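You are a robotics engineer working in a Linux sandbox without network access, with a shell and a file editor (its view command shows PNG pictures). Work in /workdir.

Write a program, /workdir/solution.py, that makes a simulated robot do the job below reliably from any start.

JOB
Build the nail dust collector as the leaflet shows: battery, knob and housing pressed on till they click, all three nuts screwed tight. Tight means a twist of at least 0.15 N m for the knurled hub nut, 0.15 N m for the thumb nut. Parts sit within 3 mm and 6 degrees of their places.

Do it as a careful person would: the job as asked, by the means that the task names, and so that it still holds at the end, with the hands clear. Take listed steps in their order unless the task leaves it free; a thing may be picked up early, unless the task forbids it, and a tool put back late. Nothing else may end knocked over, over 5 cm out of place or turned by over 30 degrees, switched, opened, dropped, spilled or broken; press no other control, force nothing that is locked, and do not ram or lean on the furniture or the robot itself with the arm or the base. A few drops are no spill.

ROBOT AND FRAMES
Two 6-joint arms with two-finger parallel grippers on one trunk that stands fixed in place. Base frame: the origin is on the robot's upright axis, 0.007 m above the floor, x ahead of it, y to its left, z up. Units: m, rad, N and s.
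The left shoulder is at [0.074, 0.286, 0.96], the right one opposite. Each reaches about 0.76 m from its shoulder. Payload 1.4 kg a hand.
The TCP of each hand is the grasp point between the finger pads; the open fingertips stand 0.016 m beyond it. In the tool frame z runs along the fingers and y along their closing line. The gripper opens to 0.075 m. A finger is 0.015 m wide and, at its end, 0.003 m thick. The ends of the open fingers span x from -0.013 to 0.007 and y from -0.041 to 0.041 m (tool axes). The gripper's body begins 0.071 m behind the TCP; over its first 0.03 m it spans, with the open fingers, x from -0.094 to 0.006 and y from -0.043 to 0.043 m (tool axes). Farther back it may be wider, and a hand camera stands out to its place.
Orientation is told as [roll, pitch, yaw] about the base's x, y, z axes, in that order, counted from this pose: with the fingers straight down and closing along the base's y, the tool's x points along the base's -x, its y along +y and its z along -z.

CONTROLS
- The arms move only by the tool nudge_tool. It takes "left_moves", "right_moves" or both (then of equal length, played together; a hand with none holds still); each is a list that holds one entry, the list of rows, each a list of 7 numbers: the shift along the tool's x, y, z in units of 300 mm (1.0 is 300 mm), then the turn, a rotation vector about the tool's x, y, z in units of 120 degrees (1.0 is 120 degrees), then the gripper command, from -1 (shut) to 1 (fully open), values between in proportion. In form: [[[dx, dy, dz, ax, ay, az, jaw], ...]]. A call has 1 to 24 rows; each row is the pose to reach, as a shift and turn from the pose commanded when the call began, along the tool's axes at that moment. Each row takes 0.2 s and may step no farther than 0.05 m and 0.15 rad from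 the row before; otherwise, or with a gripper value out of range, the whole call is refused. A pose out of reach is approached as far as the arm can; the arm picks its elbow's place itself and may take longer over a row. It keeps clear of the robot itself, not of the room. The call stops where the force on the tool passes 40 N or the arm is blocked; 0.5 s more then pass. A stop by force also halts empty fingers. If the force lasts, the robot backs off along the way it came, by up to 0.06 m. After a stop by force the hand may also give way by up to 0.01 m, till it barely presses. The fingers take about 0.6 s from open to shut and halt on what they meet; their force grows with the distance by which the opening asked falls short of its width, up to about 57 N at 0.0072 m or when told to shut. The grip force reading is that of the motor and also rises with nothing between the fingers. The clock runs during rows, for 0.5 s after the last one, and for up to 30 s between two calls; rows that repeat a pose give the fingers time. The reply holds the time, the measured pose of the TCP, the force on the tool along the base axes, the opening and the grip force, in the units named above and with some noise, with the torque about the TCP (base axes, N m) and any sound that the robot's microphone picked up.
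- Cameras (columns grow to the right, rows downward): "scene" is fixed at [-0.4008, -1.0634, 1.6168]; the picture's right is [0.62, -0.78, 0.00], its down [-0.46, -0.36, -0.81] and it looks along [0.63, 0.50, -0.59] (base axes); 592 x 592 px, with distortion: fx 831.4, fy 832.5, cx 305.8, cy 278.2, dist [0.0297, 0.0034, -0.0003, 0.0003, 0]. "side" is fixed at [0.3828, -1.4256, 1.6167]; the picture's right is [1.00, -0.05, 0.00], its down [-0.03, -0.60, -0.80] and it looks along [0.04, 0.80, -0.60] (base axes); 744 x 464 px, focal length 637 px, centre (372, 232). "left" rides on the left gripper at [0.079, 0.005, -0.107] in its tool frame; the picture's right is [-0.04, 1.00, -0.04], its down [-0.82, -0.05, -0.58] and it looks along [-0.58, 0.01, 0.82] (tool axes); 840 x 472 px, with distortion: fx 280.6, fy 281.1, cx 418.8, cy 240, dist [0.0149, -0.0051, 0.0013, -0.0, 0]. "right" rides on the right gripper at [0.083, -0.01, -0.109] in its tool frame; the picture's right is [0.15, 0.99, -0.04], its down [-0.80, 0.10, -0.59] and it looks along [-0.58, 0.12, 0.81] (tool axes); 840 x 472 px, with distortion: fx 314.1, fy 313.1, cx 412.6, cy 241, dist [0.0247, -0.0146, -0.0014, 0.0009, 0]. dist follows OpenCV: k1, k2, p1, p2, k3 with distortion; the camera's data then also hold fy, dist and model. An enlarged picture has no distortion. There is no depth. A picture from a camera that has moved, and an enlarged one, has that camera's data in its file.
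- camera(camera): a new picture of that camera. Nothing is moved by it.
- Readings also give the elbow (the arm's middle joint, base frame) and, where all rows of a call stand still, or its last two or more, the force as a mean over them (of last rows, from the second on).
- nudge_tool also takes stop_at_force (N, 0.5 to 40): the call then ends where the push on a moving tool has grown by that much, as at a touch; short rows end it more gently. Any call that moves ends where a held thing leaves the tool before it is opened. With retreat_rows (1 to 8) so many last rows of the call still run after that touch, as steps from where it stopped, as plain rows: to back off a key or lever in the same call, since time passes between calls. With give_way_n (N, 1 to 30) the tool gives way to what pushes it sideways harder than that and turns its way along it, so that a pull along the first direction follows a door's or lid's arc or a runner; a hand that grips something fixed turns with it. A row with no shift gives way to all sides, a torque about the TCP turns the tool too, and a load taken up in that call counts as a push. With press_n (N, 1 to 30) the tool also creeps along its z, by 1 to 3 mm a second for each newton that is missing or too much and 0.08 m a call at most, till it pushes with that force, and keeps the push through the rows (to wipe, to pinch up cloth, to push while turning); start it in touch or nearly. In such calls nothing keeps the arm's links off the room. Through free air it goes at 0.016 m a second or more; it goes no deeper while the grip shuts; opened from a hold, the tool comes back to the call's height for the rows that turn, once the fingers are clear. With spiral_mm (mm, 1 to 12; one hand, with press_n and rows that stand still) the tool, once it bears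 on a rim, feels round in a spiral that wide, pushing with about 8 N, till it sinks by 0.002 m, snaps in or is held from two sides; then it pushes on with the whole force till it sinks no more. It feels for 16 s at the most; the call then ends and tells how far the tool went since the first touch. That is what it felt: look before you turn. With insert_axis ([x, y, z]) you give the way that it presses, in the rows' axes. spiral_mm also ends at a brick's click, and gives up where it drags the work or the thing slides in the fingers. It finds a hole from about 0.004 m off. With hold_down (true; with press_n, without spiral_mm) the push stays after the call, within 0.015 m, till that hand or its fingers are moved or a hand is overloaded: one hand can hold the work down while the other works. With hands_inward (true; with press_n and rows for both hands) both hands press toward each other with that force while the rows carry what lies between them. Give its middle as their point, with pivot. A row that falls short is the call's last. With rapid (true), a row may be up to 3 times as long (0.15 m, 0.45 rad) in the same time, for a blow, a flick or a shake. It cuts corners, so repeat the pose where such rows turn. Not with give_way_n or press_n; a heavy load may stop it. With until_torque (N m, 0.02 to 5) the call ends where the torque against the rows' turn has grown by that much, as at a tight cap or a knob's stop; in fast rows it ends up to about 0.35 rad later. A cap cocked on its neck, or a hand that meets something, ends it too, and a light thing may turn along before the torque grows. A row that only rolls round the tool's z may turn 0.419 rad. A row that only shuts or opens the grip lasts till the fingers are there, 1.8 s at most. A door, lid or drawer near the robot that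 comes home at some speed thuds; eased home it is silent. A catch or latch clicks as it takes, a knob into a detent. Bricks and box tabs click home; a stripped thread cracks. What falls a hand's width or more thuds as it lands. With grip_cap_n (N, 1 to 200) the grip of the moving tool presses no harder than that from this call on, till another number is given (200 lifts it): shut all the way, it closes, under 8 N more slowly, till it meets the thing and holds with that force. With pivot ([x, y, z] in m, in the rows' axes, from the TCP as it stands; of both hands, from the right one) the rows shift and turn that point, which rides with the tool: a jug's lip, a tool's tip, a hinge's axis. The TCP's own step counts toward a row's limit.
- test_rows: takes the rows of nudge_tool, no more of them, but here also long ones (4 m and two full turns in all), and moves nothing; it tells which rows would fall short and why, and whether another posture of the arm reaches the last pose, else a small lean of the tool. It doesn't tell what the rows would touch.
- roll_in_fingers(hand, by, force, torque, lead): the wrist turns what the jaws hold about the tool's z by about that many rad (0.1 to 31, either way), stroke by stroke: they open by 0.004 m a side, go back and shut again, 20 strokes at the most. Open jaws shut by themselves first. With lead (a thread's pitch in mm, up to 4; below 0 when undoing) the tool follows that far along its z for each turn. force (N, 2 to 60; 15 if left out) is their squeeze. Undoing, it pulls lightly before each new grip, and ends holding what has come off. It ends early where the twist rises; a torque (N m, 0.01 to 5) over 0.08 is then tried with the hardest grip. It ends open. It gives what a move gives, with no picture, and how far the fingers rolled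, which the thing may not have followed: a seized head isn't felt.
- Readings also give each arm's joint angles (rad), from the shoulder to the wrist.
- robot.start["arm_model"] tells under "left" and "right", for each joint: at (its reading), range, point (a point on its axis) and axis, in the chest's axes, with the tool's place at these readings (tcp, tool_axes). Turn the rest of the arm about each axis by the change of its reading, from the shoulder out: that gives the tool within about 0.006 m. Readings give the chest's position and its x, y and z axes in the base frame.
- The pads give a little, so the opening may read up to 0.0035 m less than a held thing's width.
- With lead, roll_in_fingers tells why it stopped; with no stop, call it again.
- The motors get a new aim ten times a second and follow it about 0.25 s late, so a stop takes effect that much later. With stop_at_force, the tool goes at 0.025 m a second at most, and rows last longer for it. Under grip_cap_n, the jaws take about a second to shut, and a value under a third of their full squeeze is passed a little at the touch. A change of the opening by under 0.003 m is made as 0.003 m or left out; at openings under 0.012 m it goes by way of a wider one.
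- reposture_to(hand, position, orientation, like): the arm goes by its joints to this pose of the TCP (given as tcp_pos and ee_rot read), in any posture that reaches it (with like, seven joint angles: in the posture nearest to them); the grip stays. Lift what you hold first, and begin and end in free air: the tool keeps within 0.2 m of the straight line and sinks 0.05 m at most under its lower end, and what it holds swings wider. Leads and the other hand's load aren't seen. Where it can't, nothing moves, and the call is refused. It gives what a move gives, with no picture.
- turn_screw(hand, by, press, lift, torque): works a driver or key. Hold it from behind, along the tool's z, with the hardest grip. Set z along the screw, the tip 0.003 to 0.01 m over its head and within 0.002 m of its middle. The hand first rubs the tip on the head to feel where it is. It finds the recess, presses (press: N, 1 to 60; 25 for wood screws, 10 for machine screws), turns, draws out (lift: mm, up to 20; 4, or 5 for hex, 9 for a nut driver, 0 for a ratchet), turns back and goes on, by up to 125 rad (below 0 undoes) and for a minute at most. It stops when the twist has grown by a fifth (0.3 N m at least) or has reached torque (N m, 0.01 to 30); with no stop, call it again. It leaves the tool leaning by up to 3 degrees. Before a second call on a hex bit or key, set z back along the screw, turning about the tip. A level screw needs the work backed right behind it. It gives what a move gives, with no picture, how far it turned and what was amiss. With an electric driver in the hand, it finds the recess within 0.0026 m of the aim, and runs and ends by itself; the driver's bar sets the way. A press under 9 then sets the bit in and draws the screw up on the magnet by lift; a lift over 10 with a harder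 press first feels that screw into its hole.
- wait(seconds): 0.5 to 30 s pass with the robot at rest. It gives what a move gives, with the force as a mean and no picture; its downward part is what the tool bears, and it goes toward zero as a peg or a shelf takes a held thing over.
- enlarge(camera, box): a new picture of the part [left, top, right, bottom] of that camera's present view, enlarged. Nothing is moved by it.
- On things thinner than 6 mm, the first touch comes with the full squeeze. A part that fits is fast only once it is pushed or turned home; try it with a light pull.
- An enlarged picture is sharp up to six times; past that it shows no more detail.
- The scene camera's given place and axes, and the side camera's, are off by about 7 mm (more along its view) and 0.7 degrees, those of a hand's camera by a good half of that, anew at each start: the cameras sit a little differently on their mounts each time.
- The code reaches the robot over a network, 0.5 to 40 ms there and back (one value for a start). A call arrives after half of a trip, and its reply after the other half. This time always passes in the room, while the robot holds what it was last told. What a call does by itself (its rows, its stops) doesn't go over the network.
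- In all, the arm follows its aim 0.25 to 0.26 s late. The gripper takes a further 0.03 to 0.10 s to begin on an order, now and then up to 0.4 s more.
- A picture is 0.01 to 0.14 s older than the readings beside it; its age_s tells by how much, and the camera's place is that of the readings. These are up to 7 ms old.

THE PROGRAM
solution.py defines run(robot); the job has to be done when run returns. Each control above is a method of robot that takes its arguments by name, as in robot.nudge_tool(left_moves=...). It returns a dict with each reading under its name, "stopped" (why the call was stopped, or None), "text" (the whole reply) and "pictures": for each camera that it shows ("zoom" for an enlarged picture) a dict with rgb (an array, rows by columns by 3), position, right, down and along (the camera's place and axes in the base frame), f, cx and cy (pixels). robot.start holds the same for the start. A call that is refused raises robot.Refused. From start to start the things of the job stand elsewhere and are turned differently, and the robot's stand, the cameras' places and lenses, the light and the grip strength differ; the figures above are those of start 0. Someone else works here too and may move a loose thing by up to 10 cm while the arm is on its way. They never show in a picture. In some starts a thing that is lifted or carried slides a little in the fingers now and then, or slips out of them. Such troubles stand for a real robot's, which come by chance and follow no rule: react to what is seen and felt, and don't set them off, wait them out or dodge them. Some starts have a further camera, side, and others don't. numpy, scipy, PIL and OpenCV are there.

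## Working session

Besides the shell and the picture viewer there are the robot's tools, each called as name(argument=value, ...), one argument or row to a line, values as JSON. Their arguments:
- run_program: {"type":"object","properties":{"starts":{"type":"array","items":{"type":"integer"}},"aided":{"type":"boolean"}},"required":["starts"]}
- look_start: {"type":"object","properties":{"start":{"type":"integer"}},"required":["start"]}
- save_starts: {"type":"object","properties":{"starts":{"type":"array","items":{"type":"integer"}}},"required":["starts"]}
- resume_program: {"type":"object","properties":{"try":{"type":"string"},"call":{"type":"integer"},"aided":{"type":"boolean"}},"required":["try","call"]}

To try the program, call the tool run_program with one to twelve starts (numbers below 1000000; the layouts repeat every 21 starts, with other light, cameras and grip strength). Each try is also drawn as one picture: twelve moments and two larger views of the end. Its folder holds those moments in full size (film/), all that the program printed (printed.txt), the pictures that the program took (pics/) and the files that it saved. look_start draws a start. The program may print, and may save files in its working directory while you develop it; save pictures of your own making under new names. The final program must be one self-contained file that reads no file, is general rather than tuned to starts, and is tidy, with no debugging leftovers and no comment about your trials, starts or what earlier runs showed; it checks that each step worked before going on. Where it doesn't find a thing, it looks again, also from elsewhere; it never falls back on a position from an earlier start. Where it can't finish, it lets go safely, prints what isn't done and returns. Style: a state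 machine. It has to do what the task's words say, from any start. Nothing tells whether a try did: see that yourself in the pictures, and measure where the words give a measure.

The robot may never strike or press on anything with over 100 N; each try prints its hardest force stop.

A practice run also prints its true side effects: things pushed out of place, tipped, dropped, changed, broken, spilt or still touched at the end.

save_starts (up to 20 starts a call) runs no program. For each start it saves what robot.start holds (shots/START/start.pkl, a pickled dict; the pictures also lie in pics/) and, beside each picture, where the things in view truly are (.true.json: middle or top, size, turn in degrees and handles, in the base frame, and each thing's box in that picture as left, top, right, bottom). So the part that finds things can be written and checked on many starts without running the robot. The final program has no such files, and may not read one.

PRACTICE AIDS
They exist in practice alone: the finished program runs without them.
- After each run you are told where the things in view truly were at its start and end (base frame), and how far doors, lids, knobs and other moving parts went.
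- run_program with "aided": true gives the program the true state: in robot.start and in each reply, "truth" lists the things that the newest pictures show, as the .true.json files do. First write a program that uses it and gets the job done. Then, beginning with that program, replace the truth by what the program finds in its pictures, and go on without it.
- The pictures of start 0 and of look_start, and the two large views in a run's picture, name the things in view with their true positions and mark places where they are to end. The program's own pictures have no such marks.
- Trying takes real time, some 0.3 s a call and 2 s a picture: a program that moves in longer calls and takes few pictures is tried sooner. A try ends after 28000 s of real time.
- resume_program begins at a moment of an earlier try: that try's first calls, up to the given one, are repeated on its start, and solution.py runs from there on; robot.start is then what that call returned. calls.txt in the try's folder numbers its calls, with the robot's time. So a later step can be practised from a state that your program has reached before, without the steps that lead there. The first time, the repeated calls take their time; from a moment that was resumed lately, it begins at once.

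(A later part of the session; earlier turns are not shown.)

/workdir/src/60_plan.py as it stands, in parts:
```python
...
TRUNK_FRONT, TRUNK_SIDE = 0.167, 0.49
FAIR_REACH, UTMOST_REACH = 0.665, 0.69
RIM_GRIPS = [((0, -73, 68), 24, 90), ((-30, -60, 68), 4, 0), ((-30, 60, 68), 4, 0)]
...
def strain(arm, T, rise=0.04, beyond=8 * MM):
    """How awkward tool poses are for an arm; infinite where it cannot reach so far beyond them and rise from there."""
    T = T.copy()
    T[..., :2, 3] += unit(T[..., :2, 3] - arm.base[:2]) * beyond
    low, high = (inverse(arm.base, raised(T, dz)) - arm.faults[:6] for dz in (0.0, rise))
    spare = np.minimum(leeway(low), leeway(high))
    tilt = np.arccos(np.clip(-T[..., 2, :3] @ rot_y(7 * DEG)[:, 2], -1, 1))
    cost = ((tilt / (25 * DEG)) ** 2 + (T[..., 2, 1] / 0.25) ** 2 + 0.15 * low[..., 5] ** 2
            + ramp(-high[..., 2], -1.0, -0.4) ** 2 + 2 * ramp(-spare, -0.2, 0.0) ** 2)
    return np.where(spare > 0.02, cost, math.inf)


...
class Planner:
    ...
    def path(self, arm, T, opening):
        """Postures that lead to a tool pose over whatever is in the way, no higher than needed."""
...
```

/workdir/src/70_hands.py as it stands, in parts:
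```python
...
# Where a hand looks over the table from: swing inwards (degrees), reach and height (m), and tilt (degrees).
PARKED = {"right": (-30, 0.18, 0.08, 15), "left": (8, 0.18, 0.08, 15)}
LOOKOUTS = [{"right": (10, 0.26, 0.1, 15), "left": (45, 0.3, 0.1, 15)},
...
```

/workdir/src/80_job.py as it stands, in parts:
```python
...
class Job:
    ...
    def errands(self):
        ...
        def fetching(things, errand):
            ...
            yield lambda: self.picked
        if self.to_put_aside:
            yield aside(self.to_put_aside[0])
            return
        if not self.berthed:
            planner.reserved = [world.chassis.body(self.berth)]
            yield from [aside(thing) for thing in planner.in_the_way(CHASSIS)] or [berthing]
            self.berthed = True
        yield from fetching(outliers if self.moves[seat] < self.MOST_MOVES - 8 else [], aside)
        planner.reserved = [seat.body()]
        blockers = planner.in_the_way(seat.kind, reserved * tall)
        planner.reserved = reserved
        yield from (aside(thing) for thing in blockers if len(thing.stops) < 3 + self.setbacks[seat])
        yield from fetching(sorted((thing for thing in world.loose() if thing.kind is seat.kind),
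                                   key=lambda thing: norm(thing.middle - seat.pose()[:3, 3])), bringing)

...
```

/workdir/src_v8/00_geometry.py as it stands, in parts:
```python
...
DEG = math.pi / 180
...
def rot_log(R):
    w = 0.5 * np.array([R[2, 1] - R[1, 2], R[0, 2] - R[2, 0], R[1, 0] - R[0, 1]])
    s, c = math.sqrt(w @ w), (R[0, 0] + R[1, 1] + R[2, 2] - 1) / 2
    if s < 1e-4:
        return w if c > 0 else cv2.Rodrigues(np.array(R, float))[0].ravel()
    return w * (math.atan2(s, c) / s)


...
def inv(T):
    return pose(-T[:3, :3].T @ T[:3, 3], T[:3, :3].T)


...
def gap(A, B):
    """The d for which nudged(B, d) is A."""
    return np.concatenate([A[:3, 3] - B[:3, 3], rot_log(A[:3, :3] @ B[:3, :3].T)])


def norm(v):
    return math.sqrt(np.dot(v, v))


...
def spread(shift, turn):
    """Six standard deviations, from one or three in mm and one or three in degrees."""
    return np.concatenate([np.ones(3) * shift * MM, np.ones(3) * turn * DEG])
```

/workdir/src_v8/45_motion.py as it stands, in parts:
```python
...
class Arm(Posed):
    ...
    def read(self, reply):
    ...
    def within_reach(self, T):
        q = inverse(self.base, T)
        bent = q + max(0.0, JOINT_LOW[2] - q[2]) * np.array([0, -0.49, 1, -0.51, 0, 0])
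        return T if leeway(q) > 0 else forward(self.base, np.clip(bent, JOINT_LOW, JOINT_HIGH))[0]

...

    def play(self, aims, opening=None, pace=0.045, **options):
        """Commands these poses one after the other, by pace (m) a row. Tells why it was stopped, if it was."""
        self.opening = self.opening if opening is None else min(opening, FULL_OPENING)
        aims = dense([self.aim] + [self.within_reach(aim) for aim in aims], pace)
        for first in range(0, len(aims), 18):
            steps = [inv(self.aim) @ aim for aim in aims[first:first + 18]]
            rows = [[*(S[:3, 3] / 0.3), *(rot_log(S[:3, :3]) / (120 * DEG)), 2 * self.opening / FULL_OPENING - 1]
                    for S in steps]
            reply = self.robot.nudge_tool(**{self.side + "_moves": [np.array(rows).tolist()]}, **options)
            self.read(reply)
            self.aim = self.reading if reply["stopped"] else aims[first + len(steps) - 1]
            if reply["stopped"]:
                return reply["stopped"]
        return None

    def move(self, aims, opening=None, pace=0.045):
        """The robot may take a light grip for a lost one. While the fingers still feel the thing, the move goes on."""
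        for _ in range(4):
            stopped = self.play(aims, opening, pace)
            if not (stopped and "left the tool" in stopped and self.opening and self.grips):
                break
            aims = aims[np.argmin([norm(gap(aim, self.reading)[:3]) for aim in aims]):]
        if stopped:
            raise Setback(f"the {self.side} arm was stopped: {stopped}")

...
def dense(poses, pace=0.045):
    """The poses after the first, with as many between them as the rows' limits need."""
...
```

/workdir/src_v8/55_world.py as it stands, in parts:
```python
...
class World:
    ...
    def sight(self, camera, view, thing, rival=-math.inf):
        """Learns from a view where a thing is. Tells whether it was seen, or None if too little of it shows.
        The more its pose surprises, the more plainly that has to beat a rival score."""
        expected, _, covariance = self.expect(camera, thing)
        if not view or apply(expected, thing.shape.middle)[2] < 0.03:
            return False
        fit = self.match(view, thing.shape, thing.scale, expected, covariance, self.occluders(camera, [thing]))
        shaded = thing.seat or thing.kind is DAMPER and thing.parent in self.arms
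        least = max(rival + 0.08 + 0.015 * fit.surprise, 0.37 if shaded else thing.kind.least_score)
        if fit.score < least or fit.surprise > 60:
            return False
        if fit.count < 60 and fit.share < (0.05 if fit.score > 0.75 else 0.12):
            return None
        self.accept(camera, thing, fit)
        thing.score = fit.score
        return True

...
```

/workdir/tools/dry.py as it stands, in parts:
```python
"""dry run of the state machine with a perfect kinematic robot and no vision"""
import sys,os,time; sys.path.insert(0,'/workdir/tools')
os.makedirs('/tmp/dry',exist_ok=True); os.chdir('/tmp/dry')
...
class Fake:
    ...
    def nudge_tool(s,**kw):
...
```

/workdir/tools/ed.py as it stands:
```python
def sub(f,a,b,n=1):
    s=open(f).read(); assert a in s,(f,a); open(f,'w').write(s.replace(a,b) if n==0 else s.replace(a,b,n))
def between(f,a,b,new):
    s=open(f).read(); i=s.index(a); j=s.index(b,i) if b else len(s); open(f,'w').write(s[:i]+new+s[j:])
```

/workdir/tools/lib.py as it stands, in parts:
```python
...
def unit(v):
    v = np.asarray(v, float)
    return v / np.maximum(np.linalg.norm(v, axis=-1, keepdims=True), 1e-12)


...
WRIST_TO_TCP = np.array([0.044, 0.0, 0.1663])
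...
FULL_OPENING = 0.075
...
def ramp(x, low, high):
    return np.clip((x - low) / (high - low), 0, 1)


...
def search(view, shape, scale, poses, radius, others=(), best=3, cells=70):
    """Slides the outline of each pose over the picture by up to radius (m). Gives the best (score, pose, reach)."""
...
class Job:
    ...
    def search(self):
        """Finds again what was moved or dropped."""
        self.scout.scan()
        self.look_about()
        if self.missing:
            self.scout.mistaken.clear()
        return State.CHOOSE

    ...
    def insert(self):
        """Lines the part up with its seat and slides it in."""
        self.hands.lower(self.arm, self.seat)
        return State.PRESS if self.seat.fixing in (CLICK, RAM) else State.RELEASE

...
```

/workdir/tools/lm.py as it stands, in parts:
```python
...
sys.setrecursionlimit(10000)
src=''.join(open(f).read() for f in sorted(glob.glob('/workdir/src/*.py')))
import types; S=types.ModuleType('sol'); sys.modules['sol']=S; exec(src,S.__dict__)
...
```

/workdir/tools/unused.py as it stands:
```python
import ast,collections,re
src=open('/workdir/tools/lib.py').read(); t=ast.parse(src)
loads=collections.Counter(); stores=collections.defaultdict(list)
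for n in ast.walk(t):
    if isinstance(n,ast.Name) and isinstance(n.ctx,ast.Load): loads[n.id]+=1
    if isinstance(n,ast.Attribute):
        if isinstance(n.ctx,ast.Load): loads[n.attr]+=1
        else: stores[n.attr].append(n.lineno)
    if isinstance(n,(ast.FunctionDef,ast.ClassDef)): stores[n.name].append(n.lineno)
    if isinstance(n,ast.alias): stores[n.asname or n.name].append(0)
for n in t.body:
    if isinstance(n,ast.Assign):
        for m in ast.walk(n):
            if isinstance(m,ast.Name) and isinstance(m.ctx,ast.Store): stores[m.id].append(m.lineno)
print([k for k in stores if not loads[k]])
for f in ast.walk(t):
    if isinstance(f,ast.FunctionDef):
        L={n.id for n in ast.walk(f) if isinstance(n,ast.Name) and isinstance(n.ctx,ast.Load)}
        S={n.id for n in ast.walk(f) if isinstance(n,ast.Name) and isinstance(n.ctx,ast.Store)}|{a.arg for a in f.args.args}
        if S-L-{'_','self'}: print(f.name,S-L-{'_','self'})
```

```bash
cd /workdir && grep -n "def ramp" -A3 src/00_geometry.py && cat > /tmp/e.py <<'E'
import sys; sys.path.insert(0,'/workdir/tools')
from ed import *
import os; os.chdir('/workdir/src')
between('45_motion.py',"    def play(self, aims","    def move(self, aims",'''    def play(self, aims, opening=None, pace=0.045, **options):
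        """Commands these poses one after the other, by pace (m) a row. Tells why it was stopped, if it was.

        After a stop, or a last row that falls short, the robot counts the next rows from where the tool has got to."""
        self.opening = self.opening if opening is None else min(opening, FULL_OPENING)
        aims = [self.within_reach(aim) for aim in aims]
        while aims:
            aims = dense([self.aim] + aims, pace)
            now, aims = aims[:18], aims[18:]
            rows = [[*(S[:3, 3] / 0.3), *(rot_log(S[:3, :3]) / (120 * DEG)), 2 * self.opening / FULL_OPENING - 1]
                    for S in inv(self.aim) @ now]
            reply = self.robot.nudge_tool(**{self.side + "_moves": [np.array(rows).tolist()]}, **options)
            self.read(reply)
            short = "out of reach" in reply["text"] and np.any(np.abs(gap(now[-1], self.reading)) > spread(7, 3))
            self.aim = self.reading if reply["stopped"] or short else now[-1]
            if reply["stopped"]:
                return reply["stopped"]
        return None

''')
sub('60_plan.py',"""    \"\"\"How awkward tool poses are for an arm; infinite where it cannot reach so far beyond them and rise from there.\"\"\"
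    T = T.copy()
""","""    \"\"\"How awkward tool poses are for an arm; infinite where it cannot reach so far beyond them and rise from there.\"\"\"
    T, wrist = T.copy(), T[..., :2, 3] - T[..., :2, :3] @ WRIST_TO_TCP
    from_other_hand = np.linalg.norm(wrist - arm.base[:2] * (1, -1) - (PARKED_REACH, 0), axis=-1)
""")
sub('60_plan.py',"""            + ramp(-high[..., 2], -1.0, -0.4) ** 2 + 2 * ramp(-spare, -0.2, 0.0) ** 2)""","""            + ramp(-high[..., 2], -1.0, -0.4) ** 2 + 2 * ramp(-spare, -0.2, 0.0) ** 2
            + 40 * ramp(-from_other_hand, -0.23, -0.11) ** 2)""")
sub('60_plan.py',"FAIR_REACH, UTMOST_REACH = 0.665, 0.69","PARKED_REACH, FAIR_REACH, UTMOST_REACH = 0.18, 0.665, 0.69")
sub('70_hands.py',"""PARKED = {"right": (-30, 0.18, 0.08, 15), "left": (8, 0.18, 0.08, 15)}""","""PARKED = {"right": (-30, PARKED_REACH, 0.08, 15), "left": (8, PARKED_REACH, 0.08, 15)}""")
E
python /tmp/e.py; ./b; grep -B8 "SETBACK grasp no way" runs/045_start389/my.txt | grep -v " mv " | cut -c1-150;  grep "STATE approach\|STATE carry\|SETBACK" runs/045_start389/my.txt | grep -B2 -A2 SETBACK | cut -c1-130; grep "STATE approach\|STATE carry\|SETBACK" runs/045_start379/my.txt runs/045_start397/my.txt -h | grep -B1 SETBACK | cut -c1-130
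```

```text
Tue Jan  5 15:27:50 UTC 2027
[404 p163 421s]     sight r housing ok 0.71 sh 0.48 su 1 [-1.5 -0.3  1.8  1.6 -5.8  3.8] err [12.7  3.2  5.9] tilt 1/0
[404 p163 421s] STATE grasp motor
[406 p164 423s]     sight r housing ok 0.79 sh 0.50 su 1 [ 0.9 -0.1 -0.5  0.2  5.8  1.2] err [12.5  3.   5.8] tilt 1/0
[410 p165 426s]     sight r housing ok 0.72 sh 0.54 su 3 [  2.2  -1.    1.4  13.3   6.1 -13.4] err [11.9  3.6  8.2] tilt 1/2
[410 p165 426s] SETBACK grasp no way to go on with this part
--
[434 p173 464s]     sight r housing ok 0.73 sh 0.46 su 0 [-0.6  1.3  1.2  0.8 -5.5  4. ] err [11.1  3.7  4.6] tilt 1/0
[434 p173 464s] STATE grasp motor
[436 p174 466s]     sight r housing ok 0.71 sh 0.53 su 1 [ 0.5  0.1 -0.2  1.   4.4  1.2] err [11.   3.7  4.5] tilt 1/0
[440 p175 469s]     sight r housing ok 0.69 sh 0.55 su 31 [  0.2  -3.8   2.1  34.2  10.2 -35.2] err [10.7  6.6  6.3] tilt 3/3
[440 p175 469s] SETBACK grasp no way to go on with this part
[388 p159 400s] STATE carry motor thumb nut right cost 4.1 [ 520. -270.] r 0.47 tilt 6 w 21
[400 p161 410s] STATE approach motor housing right cost 8.8 [ 725.8 -463.9] r 0.75 tilt 55 w 4
[410 p165 426s] SETBACK grasp no way to go on with this part
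[430 p171 440s] STATE approach motor housing right cost 8.0 [ 726.  -464.2] r 0.74 tilt 55 w 4
[440 p175 469s] SETBACK grasp no way to go on with this part
[471 p188 491s] STATE approach motor motor left cost 10.4 [415. 210.] r 0.42 tilt 7 w 34
[481 p192 526s] STATE carry motor motor left cost 10.4 [415. 210.] r 0.42 tilt 7 w 33
--
[865 p302 1046s] STATE approach filter filter right cost 4.4 seat r 0.58 tilt 28 w 3
[875 p306 1056s] STATE carry filter filter right cost 3.9 seat r 0.58 tilt 28 w 2
[996 p367 1143s] SETBACK insert the filter did not go into its seat
[999 p367 1147s] STATE carry filter filter right cost 4.4 seat r 0.48 tilt 30 w 2
[1013 p373 1159s] STATE approach grille grille right cost 0.7 seat r 0.50 tilt 14 w 12
--
[1190 p418 1438s] STATE approach thumb nut thumb nut right cost 4.0 seat r 0.43 tilt 21 w 23
[1201 p422 1450s] STATE carry thumb nut thumb nut right cost 4.1 seat r 0.43 tilt 20 w 21
[1395 p465 1748s] SETBACK screw the fingers missed the thumb nut
[787 p305 753s] STATE carry motor housing right cost 1.5 [ 679.3 -503.5] r 0.70 tilt 49 w 22
[788 p305 755s] SETBACK carry the right arm was stopped: stopped in row 7 (right hand): the held thing left the tool; the commande
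--
[1228 p445 1308s] STATE carry filter grille right cost 6.2 [ 610. -375.] r 0.47 tilt 22 w 10
[1229 p445 1312s] SETBACK carry the right arm was stopped: stopped in row 17 (right hand): the held thing left the tool; the comma
--
[110 p62 125s] STATE carry knob damper right cost 4.3 [ 385. -165.] r 0.46 tilt 7 w 11
[111 p62 128s] SETBACK carry the right arm was stopped: stopped in row 10 (right hand): the held thing left the tool; the commande
--
[401 p172 434s] STATE carry damper damper right cost 6.7 [ 355. -120.] r 0.61 tilt 34 w 12
[402 p172 436s] SETBACK carry the right arm was stopped: stopped in row 6 (right hand): the held thing left the tool; the commandeTraceback (most recent call last):
  File "/tmp/e.py", line 10, in <module>
    sub('80_job.py',"MOST_SETBACKS, MOST_MOVES = 9, 18","MOST_SETBACKS, MOST_MOVES = 9, 24")
    ~~~^^^^^^^^^^^^^^^^^^^^^^^^^^^^^^^^^^^^^^^^^^^^^^^^^^^^^^^^^^^^^^^^^^^^^^^^^^^^^^^^^^^^^
  File "/workdir/tools/ed.py", line 2, in sub
    s=open(f).read(); assert a in s,(f,a); open(f,'w').write(s.replace(a,b) if n==0 else s.replace(a,b,n))
                             ^^^^^^
AssertionError: ('80_job.py', 'MOST_SETBACKS, MOST_MOVES = 9, 18')
```

```bash
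cd /workdir; grep -n "def ramp" -A3 src/*.py; grep -c "yield from fetching(outliers" src/80_job.py; cat > /tmp/e2.py <<'E'
import sys; sys.path.insert(0,'/workdir/tools')
from ed import *
import os; os.chdir('/workdir/src')
l="        yield from fetching(outliers if self.moves[seat] < self.MOST_MOVES - 8 else [], aside)\n"
sub('80_job.py',l+l,l)
between('45_motion.py',"    def play(self, aims","    def move(self, aims",'''    def play(self, aims, opening=None, pace=0.045, **options):
        """Commands these poses one after the other, by pace (m) a row. Tells why it was stopped, if it was.

        After a stop, or a last row that falls short, the robot counts the next rows from where the tool has got to."""
        self.opening = self.opening if opening is None else min(opening, FULL_OPENING)
        aims = [self.within_reach(aim) for aim in aims]
        while aims:
            aims = dense([self.aim] + aims, pace)
            now, aims = aims[:18], aims[18:]
            rows = [[*(S[:3, 3] / 0.3), *(rot_log(S[:3, :3]) / (120 * DEG)), 2 * self.opening / FULL_OPENING - 1]
                    for S in inv(self.aim) @ now]
            reply = self.robot.nudge_tool(**{self.side + "_moves": [np.array(rows).tolist()]}, **options)
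            self.read(reply)
            short = "out of reach" in reply["text"] and np.any(np.abs(gap(now[-1], self.reading)) > spread(7, 3))
            self.aim = self.reading if reply["stopped"] or short else now[-1]
            if reply["stopped"]:
                return reply["stopped"]
        return None

''')
sub('60_plan.py',"""    T = T.copy()
    T[..., :2, 3] += unit(""","""    T, wrist = T.copy(), T[..., :2, 3] - T[..., :2, :3] @ WRIST_TO_TCP
    from_other_hand = np.linalg.norm(wrist - arm.base[:2] * (1, -1) - (PARKED_REACH, 0), axis=-1)
    T[..., :2, 3] += unit(""")
sub('60_plan.py',"""            + ramp(-high[..., 2], -1.0, -0.4) ** 2 + 2 * ramp(-spare, -0.2, 0.0) ** 2)""","""            + ramp(-high[..., 2], -1.0, -0.4) ** 2 + 2 * ramp(-spare, -0.2, 0.0) ** 2
            + 40 * ramp(-from_other_hand, -0.23, -0.11) ** 2)""")
sub('60_plan.py',"FAIR_REACH, UTMOST_REACH = 0.665, 0.69","PARKED_REACH, FAIR_REACH, UTMOST_REACH = 0.18, 0.665, 0.69")
sub('70_hands.py',"""PARKED = {"right": (-30, 0.18, 0.08, 15), "left": (8, 0.18, 0.08, 15)}""","""PARKED = {"right": (-30, PARKED_REACH, 0.08, 15), "left": (8, PARKED_REACH, 0.08, 15)}""")
E
python /tmp/e2.py; ./b; ./lg 045_389 876 996 'fit' | awk 'NR<14||NR%5==0' | cut -c1-110; ./lg 045_389 1380 1397 | cut -c1-120; python tools/show.py 045_start389 3 470 311 330 367 372 464 465
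```

```text
src/30_vision.py:5:def ramp(x, low, high):
src/30_vision.py-6-    return np.clip((x - low) / (high - low), 0, 1)
src/30_vision.py-7-
src/30_vision.py-8-
2
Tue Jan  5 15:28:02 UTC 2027
877 p307  fit [-0.7 9. 31.7 0. 5.2 2.5] lag [2.7 -5.2 -0.4] F [0.5 0.7 0.5] 
879 p308  fit [2.5 -2.7 19.9 -5.7 2.6 -5.2] lag [0.2 -2.6 0.6] F [0.2 0. -0.6] 
881 p309  fit [0.4 -3.2 13.3 -4.1 -2.6 -0.6] lag [0.6 -1.3 0.2] F [0. 1.7 0.5] 
883 p310  fit [0.1 -0.5 14.3 2.8 -0.9 1.8] lag [0.2 -0.2 0.9] F [1.4 0.5 0.] 
885 p311  fit [0. -0.4 12.5 2.5 -2.1 1.5] lag [0.6 -0.6 -0.2] F [-0.2 -0.4 0.1] 
887 p312  fit [-0.8 0.6 9.8 1. 0.7 4.3] lag [1.2 -1.1 -0.5] F [-0.5 0.2 -0.5] 
889 p313  fit [0.1 1.3 8.7 4. 1.7 -2.7] lag [0.8 -1. -2.2] F [-0.6 -0.2 2.7] 
891 p314  fit [0.2 1.9 7.8 22. 3.1 1.3] lag [0.8 -2.5 -3.4] F [0.2 -1.1 5.8] 
893 p315  fit [0.5 2.1 6.8 32. 4.9 2.2] lag [0.6 -3.5 -4.5] F [-0.7 -2.4 6.] 
896 p317  fit [0.3 2.4 4.7 71.7 13.4 -1.8] lag [0.2 -4.6 -5.6] F [-1.8 -3.6 8.6] 
900 p319  fit [0.7 3.9 10. 18. 3.8 5.9] lag [-0.2 -3. -1.6] F [-1.9 -1.7 -0.4] 
902 p320  fit [0.4 3.7 9.8 17.4 3.5 -0.7] lag [-1. -5.5 -1.2] F [0.7 0.3 1.6] 
904 p321  fit [0.2 2.1 10.7 11. -0.4 -0.2] lag [-1.7 -6.8 0.1] F [1.6 1.3 1.1] 
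908 p323  fit [-1.6 -0.3 11.7 -12.9 -2. -17.7] lag [-0. -6. 1.2] F [1.3 1.8 0.7] 
918 p328  fit [1. -1. 10.9 -0.3 0.5 -1.2] lag [1.3 -0.1 -1.2] F [1. 0.6 0.1] 
928 p333  fit [-2.8 -1. 11.2 -2. 12.8 0.5] lag [-1.1 -0.8 0.6] F [1.4 0.2 -0.3] 
938 p338  fit [0.4 0.2 17.7 4.1 -3. -3.6] lag [0.9 -1.6 -0.3] F [-1.2 -1. -0.4] 
948 p343  fit [-0.1 -0.8 9.4 -8.1 -2. -1.9] lag [1.7 -0.7 0.7] F [-1.1 -2. -1.3] 
958 p348  fit [3. 2.2 8.9 8.6 -9. 0.4] lag [-1.9 -2.8 -5.4] F [-1.4 0.5 8.4] 
968 p353  fit [-1.8 -1.7 10. 0.6 2.6 2.1] lag [2.3 -0.8 1.1] F [0.4 0.7 -0.1] 
978 p358  fit [0.1 -0.8 9.2 -3.5 -1. 2.6] lag [1.1 -1.2 -2.2] F [1.5 0.9 6.] 
988 p363  fit [0.8 1.4 11.9 3.6 -3.9 -1.7] lag [-0.1 -1.1 -0.9] F [-1.4 -1.4 -0.1] 
1380 p461  mv r 18 F [1.5 2.3 0.5] w 20.8 56.9 z 0.8443 
1380 p461  CALL nudge_tool | stopped in row 2 (right hand): the torque grew by the amount asked; the commanded pose is n
1381 p461  mv r 2 F [-2.4 -1.3 5.2] w 20.5 56.5 z 0.8436 
1382 p461  mv r 2 F [-3.9 -1.6 3.3] w 20.3 56.2 z 0.8438 
1383 p461  mv r 2 F [-3.3 -0.5 4.3] w 20.0 57.6 z 0.8438 
1384 p461  mv r 2 F [-2.6 -1.8 3.2] w 20.0 56.9 z 0.8441 
1385 p461  mv r 1 F [-3.4 -2.4 0.8] w 20.0 57.1 z 0.8447 
1386 p461  mv r 3 F [-1.2 0.6 -0.4] w 35.1 0.0 z 0.8448 
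1387 p461  mv r 4 F [0.8 0.1 -0.7] w 35.1 0.1 z 0.8426 
1388 p462  sight r housing ok 0.40 sh 0.10 su 48 [-15.5 5.5 1.4 -10. -9.3 -65.5] err [-0.9 5.7 -1.7] tilt 0/0 
1388 p462  sight r grille NO 0.04 sh 0.36 su 0 [0. 0. 0. 0. 0. 0.] err [-1.4 5.8 -2.8] tilt 0/0 
1388 p462  sight r chassis NO 0.00 sh 0.00 su 0 [0. 0. 0. 0. 0. 0.] err [0.6 4.9 -3.] tilt 0/0 
1388 p462  sight r thumb nut NO 0.09 sh 0.85 su 8 [0. 0. 0. 0. 0. 0.] err [-1.3 1.2 -2.3] tilt 0/0 
1389 p463  sight r housing NO 0.00 sh 0.00 su 0 [0. 0. 0. 0. 0. 0.] err [-0.9 5.7 -1.7] tilt 0/0 
1389 p463  sight r grille ok 0.54 sh 0.47 su 15 [4.3 4.7 -0.9 4.3 -4. 52.3] err [-1.6 4.8 -2.9] tilt 0/0 
1389 p463  sight r chassis NO 0.00 sh 0.00 su 0 [0. 0. 0. 0. 0. 0.] err [0.3 3.8 -3.] tilt 0/0 
1389 p463  sight r thumb nut ok 0.62 sh 1.00 su 8 [10.1 -9.6 0.9 1.5 -3.3 4.2] err [12.1 3.6 -3.] tilt 0/0 
1389 p463  fit [13.7 3. -1.4 4.6 -1.1 -0.] lag [-0.7 0.8 1.4] F [0.8 0.1 -0.7] 
1390 p463  mv r 4 F [3.2 1.7 -1.0] w 35.1 0.2 z 0.8447 
1391 p464  sight r housing NO 0.08 sh 0.05 su 2 [0. 0. 0. 0. 0. 0.] err [-1. 4.6 -1.7] tilt 0/0 
1391 p464  sight r grille ok 0.53 sh 0.36 su 11 [0.5 2.2 0.2 -0.6 -2.1 31.8] err [-1.6 3.6 -2.8] tilt 0/0 
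1391 p464  sight r chassis NO 0.00 sh 0.00 su 0 [0. 0. 0. 0. 0. 0.] err [-0.4 2.5 -3.] tilt 0/0 
1391 p464  sight r thumb nut ok 0.57 sh 0.98 su 11 [-1.8 1.3 -0.8 -11.9 5.7 -17.9] err [9.7 3.3 -2.3] tilt 0/0 
1391 p464  fit [12.2 2.4 -0.7 -7.6 -1.2 0.] lag [-4.7 -0.8 0.5] F [3.2 1.7 -1.] 
1392 p464  mv r 3 F [0.8 -0.8 -0.7] w 35.1 0.5 z 0.8446 
1393 p465  sight r housing NO 0.00 sh 0.00 su 0 [0. 0. 0. 0. 0. 0.] err [-1.6 3.3 -1.7] tilt 0/0 
1393 p465  sight r grille ok 0.53 sh 0.34 su 3 [0.2 0.9 0.2 -1.7 -0.1 10.] err [-2.1 3.4 -2.8] tilt 0/0 
1393 p465  sight r chassis NO 0.00 sh 0.00 su 0 [0. 0. 0. 0. 0. 0.] err [-1.1 2.3 -3.] tilt 0/0 
1393 p465  sight r thumb nut ok 0.56 sh 0.99 su 3 [-0.7 0.6 0.1 -2.8 4.7 24.4] err [9.1 3.2 -2.4] tilt 1/0 
1393 p465  fit [11.9 2.1 -0.8 -10.6 -3.6 0.1] lag [-6.1 -1.2 -0.2] F [0.8 -0.8 -0.7] 
1394 p465  mv r 3 F [0.0 -1.2 0.0] w 35.1 0.8 z 0.8443 
1395 p465  mv r 1 F [-0.3 -0.5 -0.3] w 0.0 42.1 z 0.8434 
1395 p465  SETBACK screw the fingers missed the thumb nut 
1395 p465  STATE recover thumb nut 
1396 p465  mv r 0 F [-1.8 -0.8 -0.4] w 0.0 42.5 z 0.8434 
1397 p465  mv r 2 F [-1.3 -0.2 0.8] w 0.0 42.7 z 0.8431 
```

View /tmp/m.png

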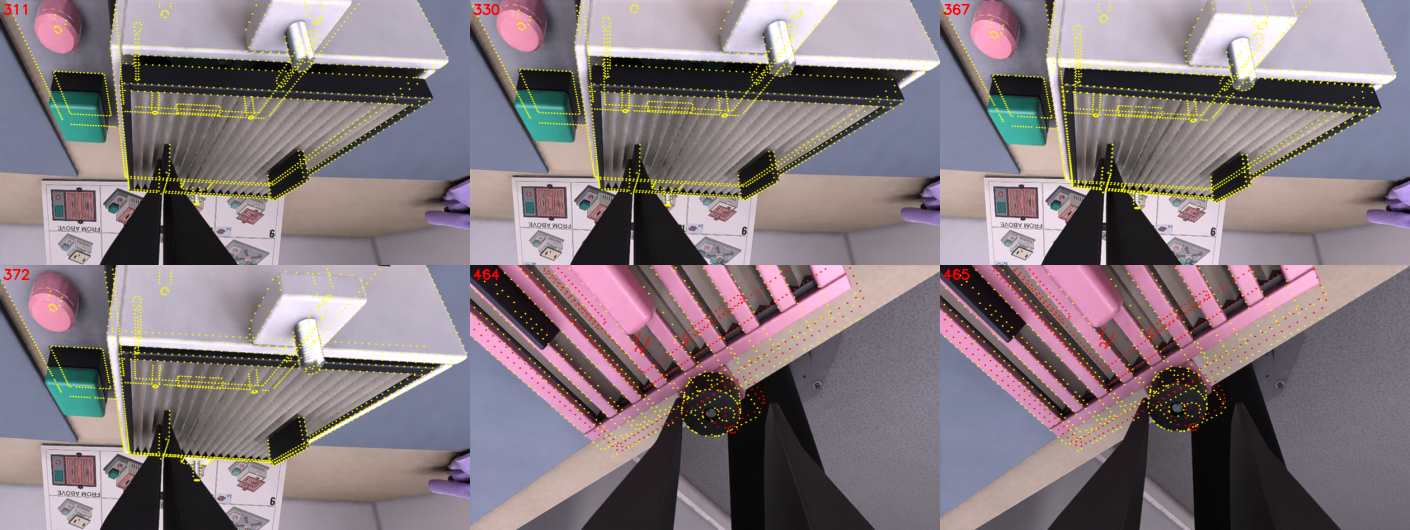

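```bash
cd /workdir; cat > /tmp/su.py <<'E'
import re,glob
n=0
for f in sorted(glob.glob('runs/0[34]*_start*/my.txt')):
    if '045_start398' in f: continue
    for l in open(f):
        m=re.search(r'sight \w (.*?) ok (\S+) sh (\S+) su (\d+)',l)
        if m:
            n+=1; sc,sh,su=float(m[2]),float(m[3]),float(m[4])
            if su>10 and sc<0.37+0.004*su: print(f[5:-7].replace('start',''),re.sub(r'\s+',' ',l)[:135])
print(n)
E
python /tmp/su.py; time ./drl $(seq 0 20) 2123 2310 2104
```

```text
034_256 [854 p327 1005s] sight r housing ok 0.40 sh 0.21 su 34 [ -8.5 -2.9 -0.8 -1.3 -21.8 -36.7] err [15.6 9.4 -3.9] tilt 1/0 
034_266 [1266 p427 1581s] sight r housing ok 0.40 sh 0.11 su 29 [ -2.2 -8.6 -1. 21.5 -11.3 3.5] err [ 6.9 -4.8 -5.8] tilt 1/0 
034_267 [947 p391 1001s] sight l housing ok 0.38 sh 0.11 su 38 [ -7.6 3. 1.7 -0. -19.7 21.5] err [ 0.2 -12. -2.4] tilt 1/0 
034_272 [783 p291 945s] sight r housing ok 0.42 sh 0.10 su 24 [ -4.4 -8.6 -2.1 16. -1.5 -12.5] err [ 1.8 8.4 -1.1] tilt 1/0 
034_272 [1101 p361 1490s] sight r thumb nut ok 0.44 sh 0.98 su 18 [ 18. -12.6 -14.1 17.5 -10.3 24.7] err [ 4.3 14.5 -2.2] tilt 1/0 
038_315 [1035 p396 1237s] sight r housing ok 0.41 sh 0.16 su 38 [ 1.2 13. 1.9 -3.3 -6.4 -0.2] err [18.4 8.1 -7.2] tilt 0/0 
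038_315 [1406 p471 1808s] sight r housing ok 0.43 sh 0.13 su 50 [ -6.5 2.7 0.6 33.2 -18. 39.3] err [14.1 1.5 -5.4] tilt 0/0 
038_315 [1430 p476 1829s] sight r thumb nut ok 0.56 sh 0.73 su 60 [ -2.8 4.5 5.5 -80. 1.5 -113.7] err [17.3 5.4 -5.8] tilt 0/0 
038_329 [723 p258 867s] sight l housing ok 0.52 sh 0.54 su 42 [ 17.8 0.5 22.6 45.1 -14.2 34.6] err [9.8 1.8 2.4] tilt 2/0 
038_329 [1101 p379 1360s] sight r housing ok 0.39 sh 0.08 su 17 [-2.2 -8.8 0.4 8.9 -7.3 -9. ] err [ 7.8 -2.3 -1.1] tilt 0/0 
038_329 [1182 p394 1488s] sight r housing ok 0.38 sh 0.10 su 22 [ -9. -0.3 3. -4.7 -17.2 -15.2] err [ 5.9 1. -1.1] tilt 0/0 
038_332 [986 p353 1193s] sight r housing ok 0.41 sh 0.11 su 15 [ -5.9 -4.8 1.3 8.8 -17.1 -0.1] err [-0.9 3.9 -2.7] tilt 0/0 
038_332 [1034 p377 1227s] sight r housing ok 0.38 sh 0.18 su 33 [ -5.6 -1.5 0.6 1.1 -15.5 -1.9] err [-1.4 5.3 -3. ] tilt 0/0 
038_332 [1055 p386 1244s] sight r housing ok 0.38 sh 0.13 su 25 [ -6.6 -6. 2.2 10.5 -17.2 0.9] err [-0.4 4.6 -2.9] tilt 0/0 
038_336 [1241 p391 1586s] sight r housing ok 0.42 sh 0.14 su 43 [ -5.6 2.4 0. 13.3 -18.5 17.9] err [15.5 1.4 -7.4] tilt 1/0 
038_336 [1244 p393 1588s] sight r housing ok 0.47 sh 0.13 su 27 [-3.2 -8. -0.4 34.6 -7.2 23.3] err [11.1 3.3 -7.1] tilt 1/0 
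042_347 [483 p208 486s] sight r impeller ok 0.41 sh 0.63 su 58 [-12.9 1.1 -5.2 -2.3 -38.4 13.6] err [ 8. 0.4 -26.4] tilt 1/0 
042_347 [488 p211 490s] sight r motor ok 0.41 sh 0.17 su 27 [ -9.2 0.7 -0.3 1.4 -12.5 11.9] err [ 6.6 1.8 -21.9] tilt 0/1 
042_347 [490 p212 491s] sight r motor ok 0.45 sh 0.21 su 26 [ -6.9 -0.6 -0.6 -0.9 -14.5 -3.1] err [ 5.4 0.8 -20.2] tilt 0/1 
042_347 [492 p213 492s] sight r impeller ok 0.48 sh 0.63 su 58 [-10.1 0.5 -1.6 4.2 -25.6 -7. ] err [ 3.7 2.5 -22.3] tilt 1/1 
042_347 [501 p219 498s] sight r impeller ok 0.42 sh 0.63 su 13 [-12.8 0.7 -2.8 -8.1 -23.5 -3.7] err [ 10.7 3.5 -31.5] tilt 1/2 
042_348 [1051 p371 1315s] sight r housing ok 0.40 sh 0.07 su 12 [ -9.8 -0.4 4. -0.6 -8.3 -11.3] err [ 3.4 8.8 -1.2] tilt 0/0 
042_350 [1213 p403 1522s] sight r housing ok 0.37 sh 0.12 su 34 [ -9.1 -0.9 2.4 -3.8 -18.4 -17.1] err [ 5.8 -0.8 -3.5] tilt 0/0 
042_351 [701 p257 796s] sight l housing ok 0.40 sh 0.10 su 23 [ -5.9 2.5 1. -3. -16.1 1.5] err [ -0.5 -10.5 -1.5] tilt 0/0 
043_366 [925 p312 1168s] sight r housing ok 0.39 sh 0.11 su 28 [ -8.4 0.3 2.9 2.5 -16.9 -0.1] err [ 5.9 -0.1 -2.4] tilt 0/0 
043_367 [42 p35 33s] sight s filter ok 0.41 sh 0.68 su 38 [-0.4 3.1 -2.9 3.3 3.4 -2.8] err [ 0.4 6.1 -2.3] tilt 0/0 
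043_368 [826 p300 1019s] sight r impeller ok 0.60 sh 0.61 su 58 [ 6.1 11.6 1.5 -50.1 6.2 371.7] err [12.1 2.3 -4.1] tilt 7/7 
044_378 [1153 p355 1540s] sight r housing ok 0.38 sh 0.09 su 20 [-10.7 3.1 3.1 -8.1 -2.9 -10.4] err [19.6 8.7 -4.4] tilt 0/0 
045_389 [1388 p462 1741s] sight r housing ok 0.40 sh 0.10 su 48 [-15.5 5.5 1.4 -10. -9.3 -65.5] err [-0.9 5.7 -1.7] tilt 0/0 
045_389 [1413 p469 1767s] sight r housing ok 0.41 sh 0.10 su 21 [ -6.4 6.5 1.1 -10.5 -4.7 -44.4] err [-1.3 2.8 -1.5] tilt 0/0 
045_392 [1233 p384 1612s] sight r housing ok 0.38 sh 0.08 su 15 [-4. -7.5 1.9 8.3 -8.8 -7.1] err [ 8.1 -5.3 -2.3] tilt 0/0 
42072
1 moves 26 cpu 26 r 0.552->0.461 (287, -0.8) motoR knobR chasR battR dampL dampL dampL housL grilR grilR filtR
3 moves 21 cpu 29 r 0.471->0.471 (151, -0.7) battR dampL housL dampL dampR grilR
5 moves 19 cpu 15 r 0.497->0.497 (229, -0.8) battR dampL nutR grilR
7 moves 23 cpu 19 r 0.518->0.446 (402, -1.1) nutR chasR battR dampL dampL impeL housL grilR
9 moves 19 cpu 18 r 0.526->0.526 (349, -1.2) battR dampR dampL grilR
CARRY: the right arm has no clear path
11 moves 12 cpu 9 r 0.556->0.459 (181, -1.9) chasR battR grilR filtR filtR filtR
13 moves 18 cpu 15 r 0.450->0.450 (385, -0.5) battR housL grilR
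15 moves 18 cpu 16 r 0.539->0.539  battR grilR nutR
17 moves 23 cpu 23 r 0.488->0.488 (275, -0.7) battR dampL dampL dampL motoL impeR housL grilR
19 moves 22 cpu 20 r 0.457->0.457 (382, -1.2) battR dampR dampL housL grilR grilR nutR
2123 moves 25 cpu 21 r 0.552->0.446 (298, -0.6) knobR dampR dampR nutR chasR battR grilR impeL housL grilR
2104 moves 21 cpu 18 r 0.505->0.505 (424, -0.2) battR dampR dampL housR impeR grilR
0 moves 26 cpu 26 r 0.505->0.430 (322, -1.0) motoR nutR chasR battR dampR dampL impeR housR housR dampR grilR
2 moves 18 cpu 17 r 0.447->0.447 (196, -0.7) battR housL grilR
4 moves 19 cpu 16 r 0.426->0.426 (340, -1.1) battR dampL housL grilR
6 moves 21 cpu 18 r 0.503->0.503 (374, -1.2) battR dampL dampL impeL housL grilR
8 moves 20 cpu 18 r 0.398->0.398 (415, -0.4) battR dampR motoL housL grilR
10 moves 26 cpu 25 r 0.540->0.439 (306, -0.7) motoR chasR filtR knobR battR dampL dampL filtR grilR grilR nutR
12 moves 19 cpu 14 r 0.448->0.448 (398, -0.1) battR dampL dampL grilR
14 moves 23 cpu 23 r 0.528->0.528 (103, -3.3) battR dampL dampL impeR housL grilR grilR filtR
16 moves 19 cpu 15 r 0.436->0.436 (406, -0.1) battR dampL housL grilR
18 moves 19 cpu 19 r 0.589->0.479 (227, -0.9) knobR chasR battR grilR
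20 moves 22 cpu 17 r 0.484->0.484 (444, -0.3) battR dampL dampL dampL impeR housL grilR
2310 moves 29 cpu 58 r 0.540->0.461 (554, -0.3) motoR battR nutR chasR dampL impeR housL impeR nutR housR housR grilR grilR filtR
real	4m27.418s
user	7m58.090s
sys	0m8.893s
```

```bash
cd /workdir; python - <<'E'
import sys; sys.path.insert(0,'/workdir/tools')
from ed import *
sub('src/55_world.py',"""        least = max(rival + 0.08 + 0.015 * fit.surprise, 0.37 if shaded else thing.kind.least_score)
""","""        least = max(rival + 0.08 + 0.015 * fit.surprise, 0.37 + 0.004 * fit.surprise, thing.kind.least_score * (not shaded))
""")
E
grep "STATE approach\|STATE carry\|SETBACK" /tmp/dry/11/my.txt | tail -12 | cut -c1-130;  grep "STATE carry" /tmp/dry/1/my.txt /tmp/dry/15/my.txt -h | grep "damper\|nut" | cut -c1-130; cp /tmp/dry/fail11.png /tmp/m.png
```

```text
[111 p0 161s] STATE approach damper damper left cost 4.3 seat r 0.27 tilt 28 w 14
[118 p0 174s] STATE carry damper damper left cost 3.9 seat r 0.27 tilt 28 w 12
[127 p0 187s] STATE approach damper damper left cost 8.6 seat r 0.33 tilt 35 w 14
[134 p0 201s] STATE carry damper damper left cost 7.6 seat r 0.33 tilt 35 w 12
[143 p0 214s] STATE approach motor grille right cost 16.8 [ 550. -420.] r 0.68 tilt 46 w 12
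[150 p0 228s] STATE carry motor grille right cost 13.0 [ 550. -420.] r 0.68 tilt 46 w 12
[159 p0 238s] STATE approach motor filter right cost 23.5 [ 685. -330.] r 0.59 tilt 50 w 3
[165 p0 247s] STATE carry motor filter right cost 17.5 [ 685. -330.] r 0.59 tilt 50 w 3
[165 p0 247s] SETBACK carry the right arm has no clear path
[168 p0 249s] STATE carry motor filter right cost 17.6 [ 685. -330.] r 0.59 tilt 50 w 3
[168 p0 249s] SETBACK carry the right arm has no clear path
[169 p0 251s] STATE carry motor filter right cost 23.4 [ 646. -285.] r 0.59 tilt 50 w 3
[117 p0 166s] STATE carry damper damper right cost 0.7 seat r 0.47 tilt 7 w 11
[134 p0 193s] STATE carry damper damper left cost 5.6 [415. -15.] r 0.29 tilt 7 w 11
[148 p0 218s] STATE carry damper damper right cost 1.4 seat r 0.46 tilt 14 w 11
[165 p0 245s] STATE carry damper damper left cost 4.7 [415. -15.] r 0.35 tilt 14 w 11
[180 p0 271s] STATE carry damper damper right cost 0.7 seat r 0.46 tilt 7 w 11
[197 p0 299s] STATE carry damper damper left cost 6.8 [415. -15.] r 0.41 tilt 7 w 11
[212 p0 327s] STATE carry damper damper right cost 1.1 seat r 0.46 tilt 14 w 11
[259 p0 391s] STATE carry hub nut hub nut right cost 0.4 seat r 0.53 tilt 14 w 21
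[419 p0 616s] STATE carry thumb nut thumb nut right cost 0.1 seat r 0.45 tilt 7 w 22
[461 p0 680s] STATE carry thumb nut thumb nut right cost 6.4 seat r 0.63 tilt 35 w 22
[73 p0 112s] STATE carry damper damper left cost 0.3 seat r 0.47 tilt 7 w 12
[89 p0 135s] STATE carry damper damper left cost 1.6 seat r 0.31 tilt 14 w 12
[105 p0 161s] STATE carry damper damper left cost 3.0 seat r 0.24 tilt 7 w 12
[121 p0 187s] STATE carry damper damper left cost 3.8 seat r 0.21 tilt 28 w 12
[170 p0 257s] STATE carry hub nut hub nut right cost 3.7 seat r 0.34 tilt 21 w 21
[288 p0 434s] STATE carry thumb nut thumb nut right cost 8.6 [ 385. -150.] r 0.29 tilt 7 w 22
[304 p0 456s] STATE carry thumb nut thumb nut left cost 4.5 seat r 0.56 tilt 28 w 22
[349 p0 520s] STATE carry thumb nut thumb nut right cost 0.9 seat r 0.32 tilt 14 w 22
```

View /tmp/m.png

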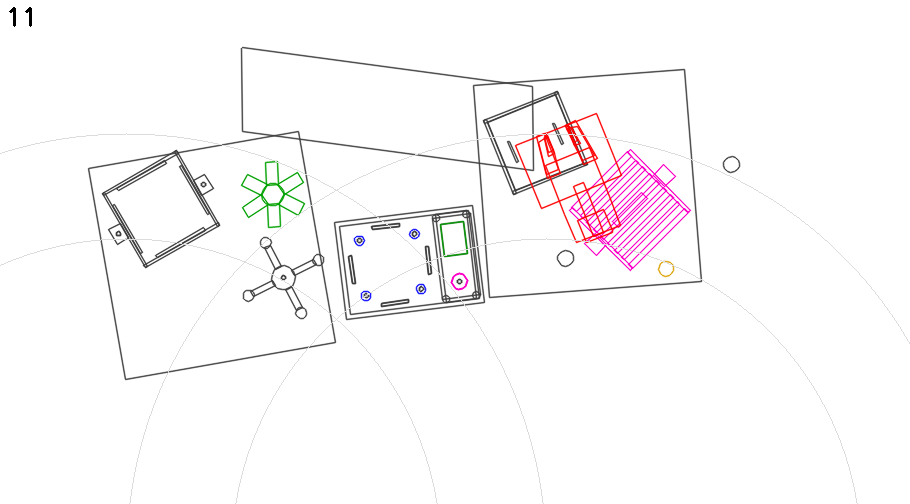

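```bash
cd /workdir && cp -r src src_v9 && ./b && wc -l solution.py && python tools/unused.py; awk 'length>125' solution.py | wc -l; grep -n "hemmed_in" -A14 src/*.py | head -120
```

```text
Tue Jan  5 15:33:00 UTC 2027
2589 solution.py
['__bool__', 'survey', 'recount', 'choose', 'uncover', 'approach', 'set_down', 'insert', 'release', 'check', 'screw', 'recover', 'give_up', 'finish', 'left', '_']
0
src/60_plan.py:347:        def hemmed_in(thing):
src/60_plan.py-348-            goals = raised(turned(thing.T, 1 if thing.toppled else thing.kind.turns), 0.01)
src/60_plan.py-349-            return not any(self.cheapest(arm, thing, goals, 0.0, Move(8.0), None, later) for arm in self.world.arms)
src/60_plan.py-350-
src/60_plan.py-351-        gaps = [(min(separation(thing.body(), ghost, 0.15) for ghost in self.reserved), thing)
src/60_plan.py-352-                for thing in self.world.loose() if thing.kind is not but]
src/60_plan.py:353:        return [thing for room, thing in gaps if room < 0.01 or (room < 0.15 and later and hemmed_in(thing))]
src/60_plan.py-354-
src/60_plan.py-355-    def hindrances(self, thing, errand):
src/60_plan.py-356-        """Loose things that stand in the way of an errand with this one. As each is named, the errand's room is reserved."""
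src/60_plan.py-357-        reserved = self.reserved
src/60_plan.py-358-        others = sorted(set(self.world.loose()) - {thing}, key=lambda other: norm(other.middle - thing.middle))
src/60_plan.py-359-        for group in [[other] for other in others] + [[other for other in others if other.kind.small], others]:
src/60_plan.py-360-            self.reserved = reserved
src/60_plan.py-361-            move = self.without(group, errand)
src/60_plan.py-362-            if move and group:
src/60_plan.py-363-                room = [(hand_shape(round((move.width + self.pick_gap) / MM)), 1.0, move.hand), thing.body(move.goal)]
src/60_plan.py-364-                self.reserved = reserved + room
src/60_plan.py-365-                yield min(group, key=lambda other: min(separation(other.body(), body, 0.3) for body in room))
src/60_plan.py-366-
src/60_plan.py-367-    def stroke(self, seat):
```

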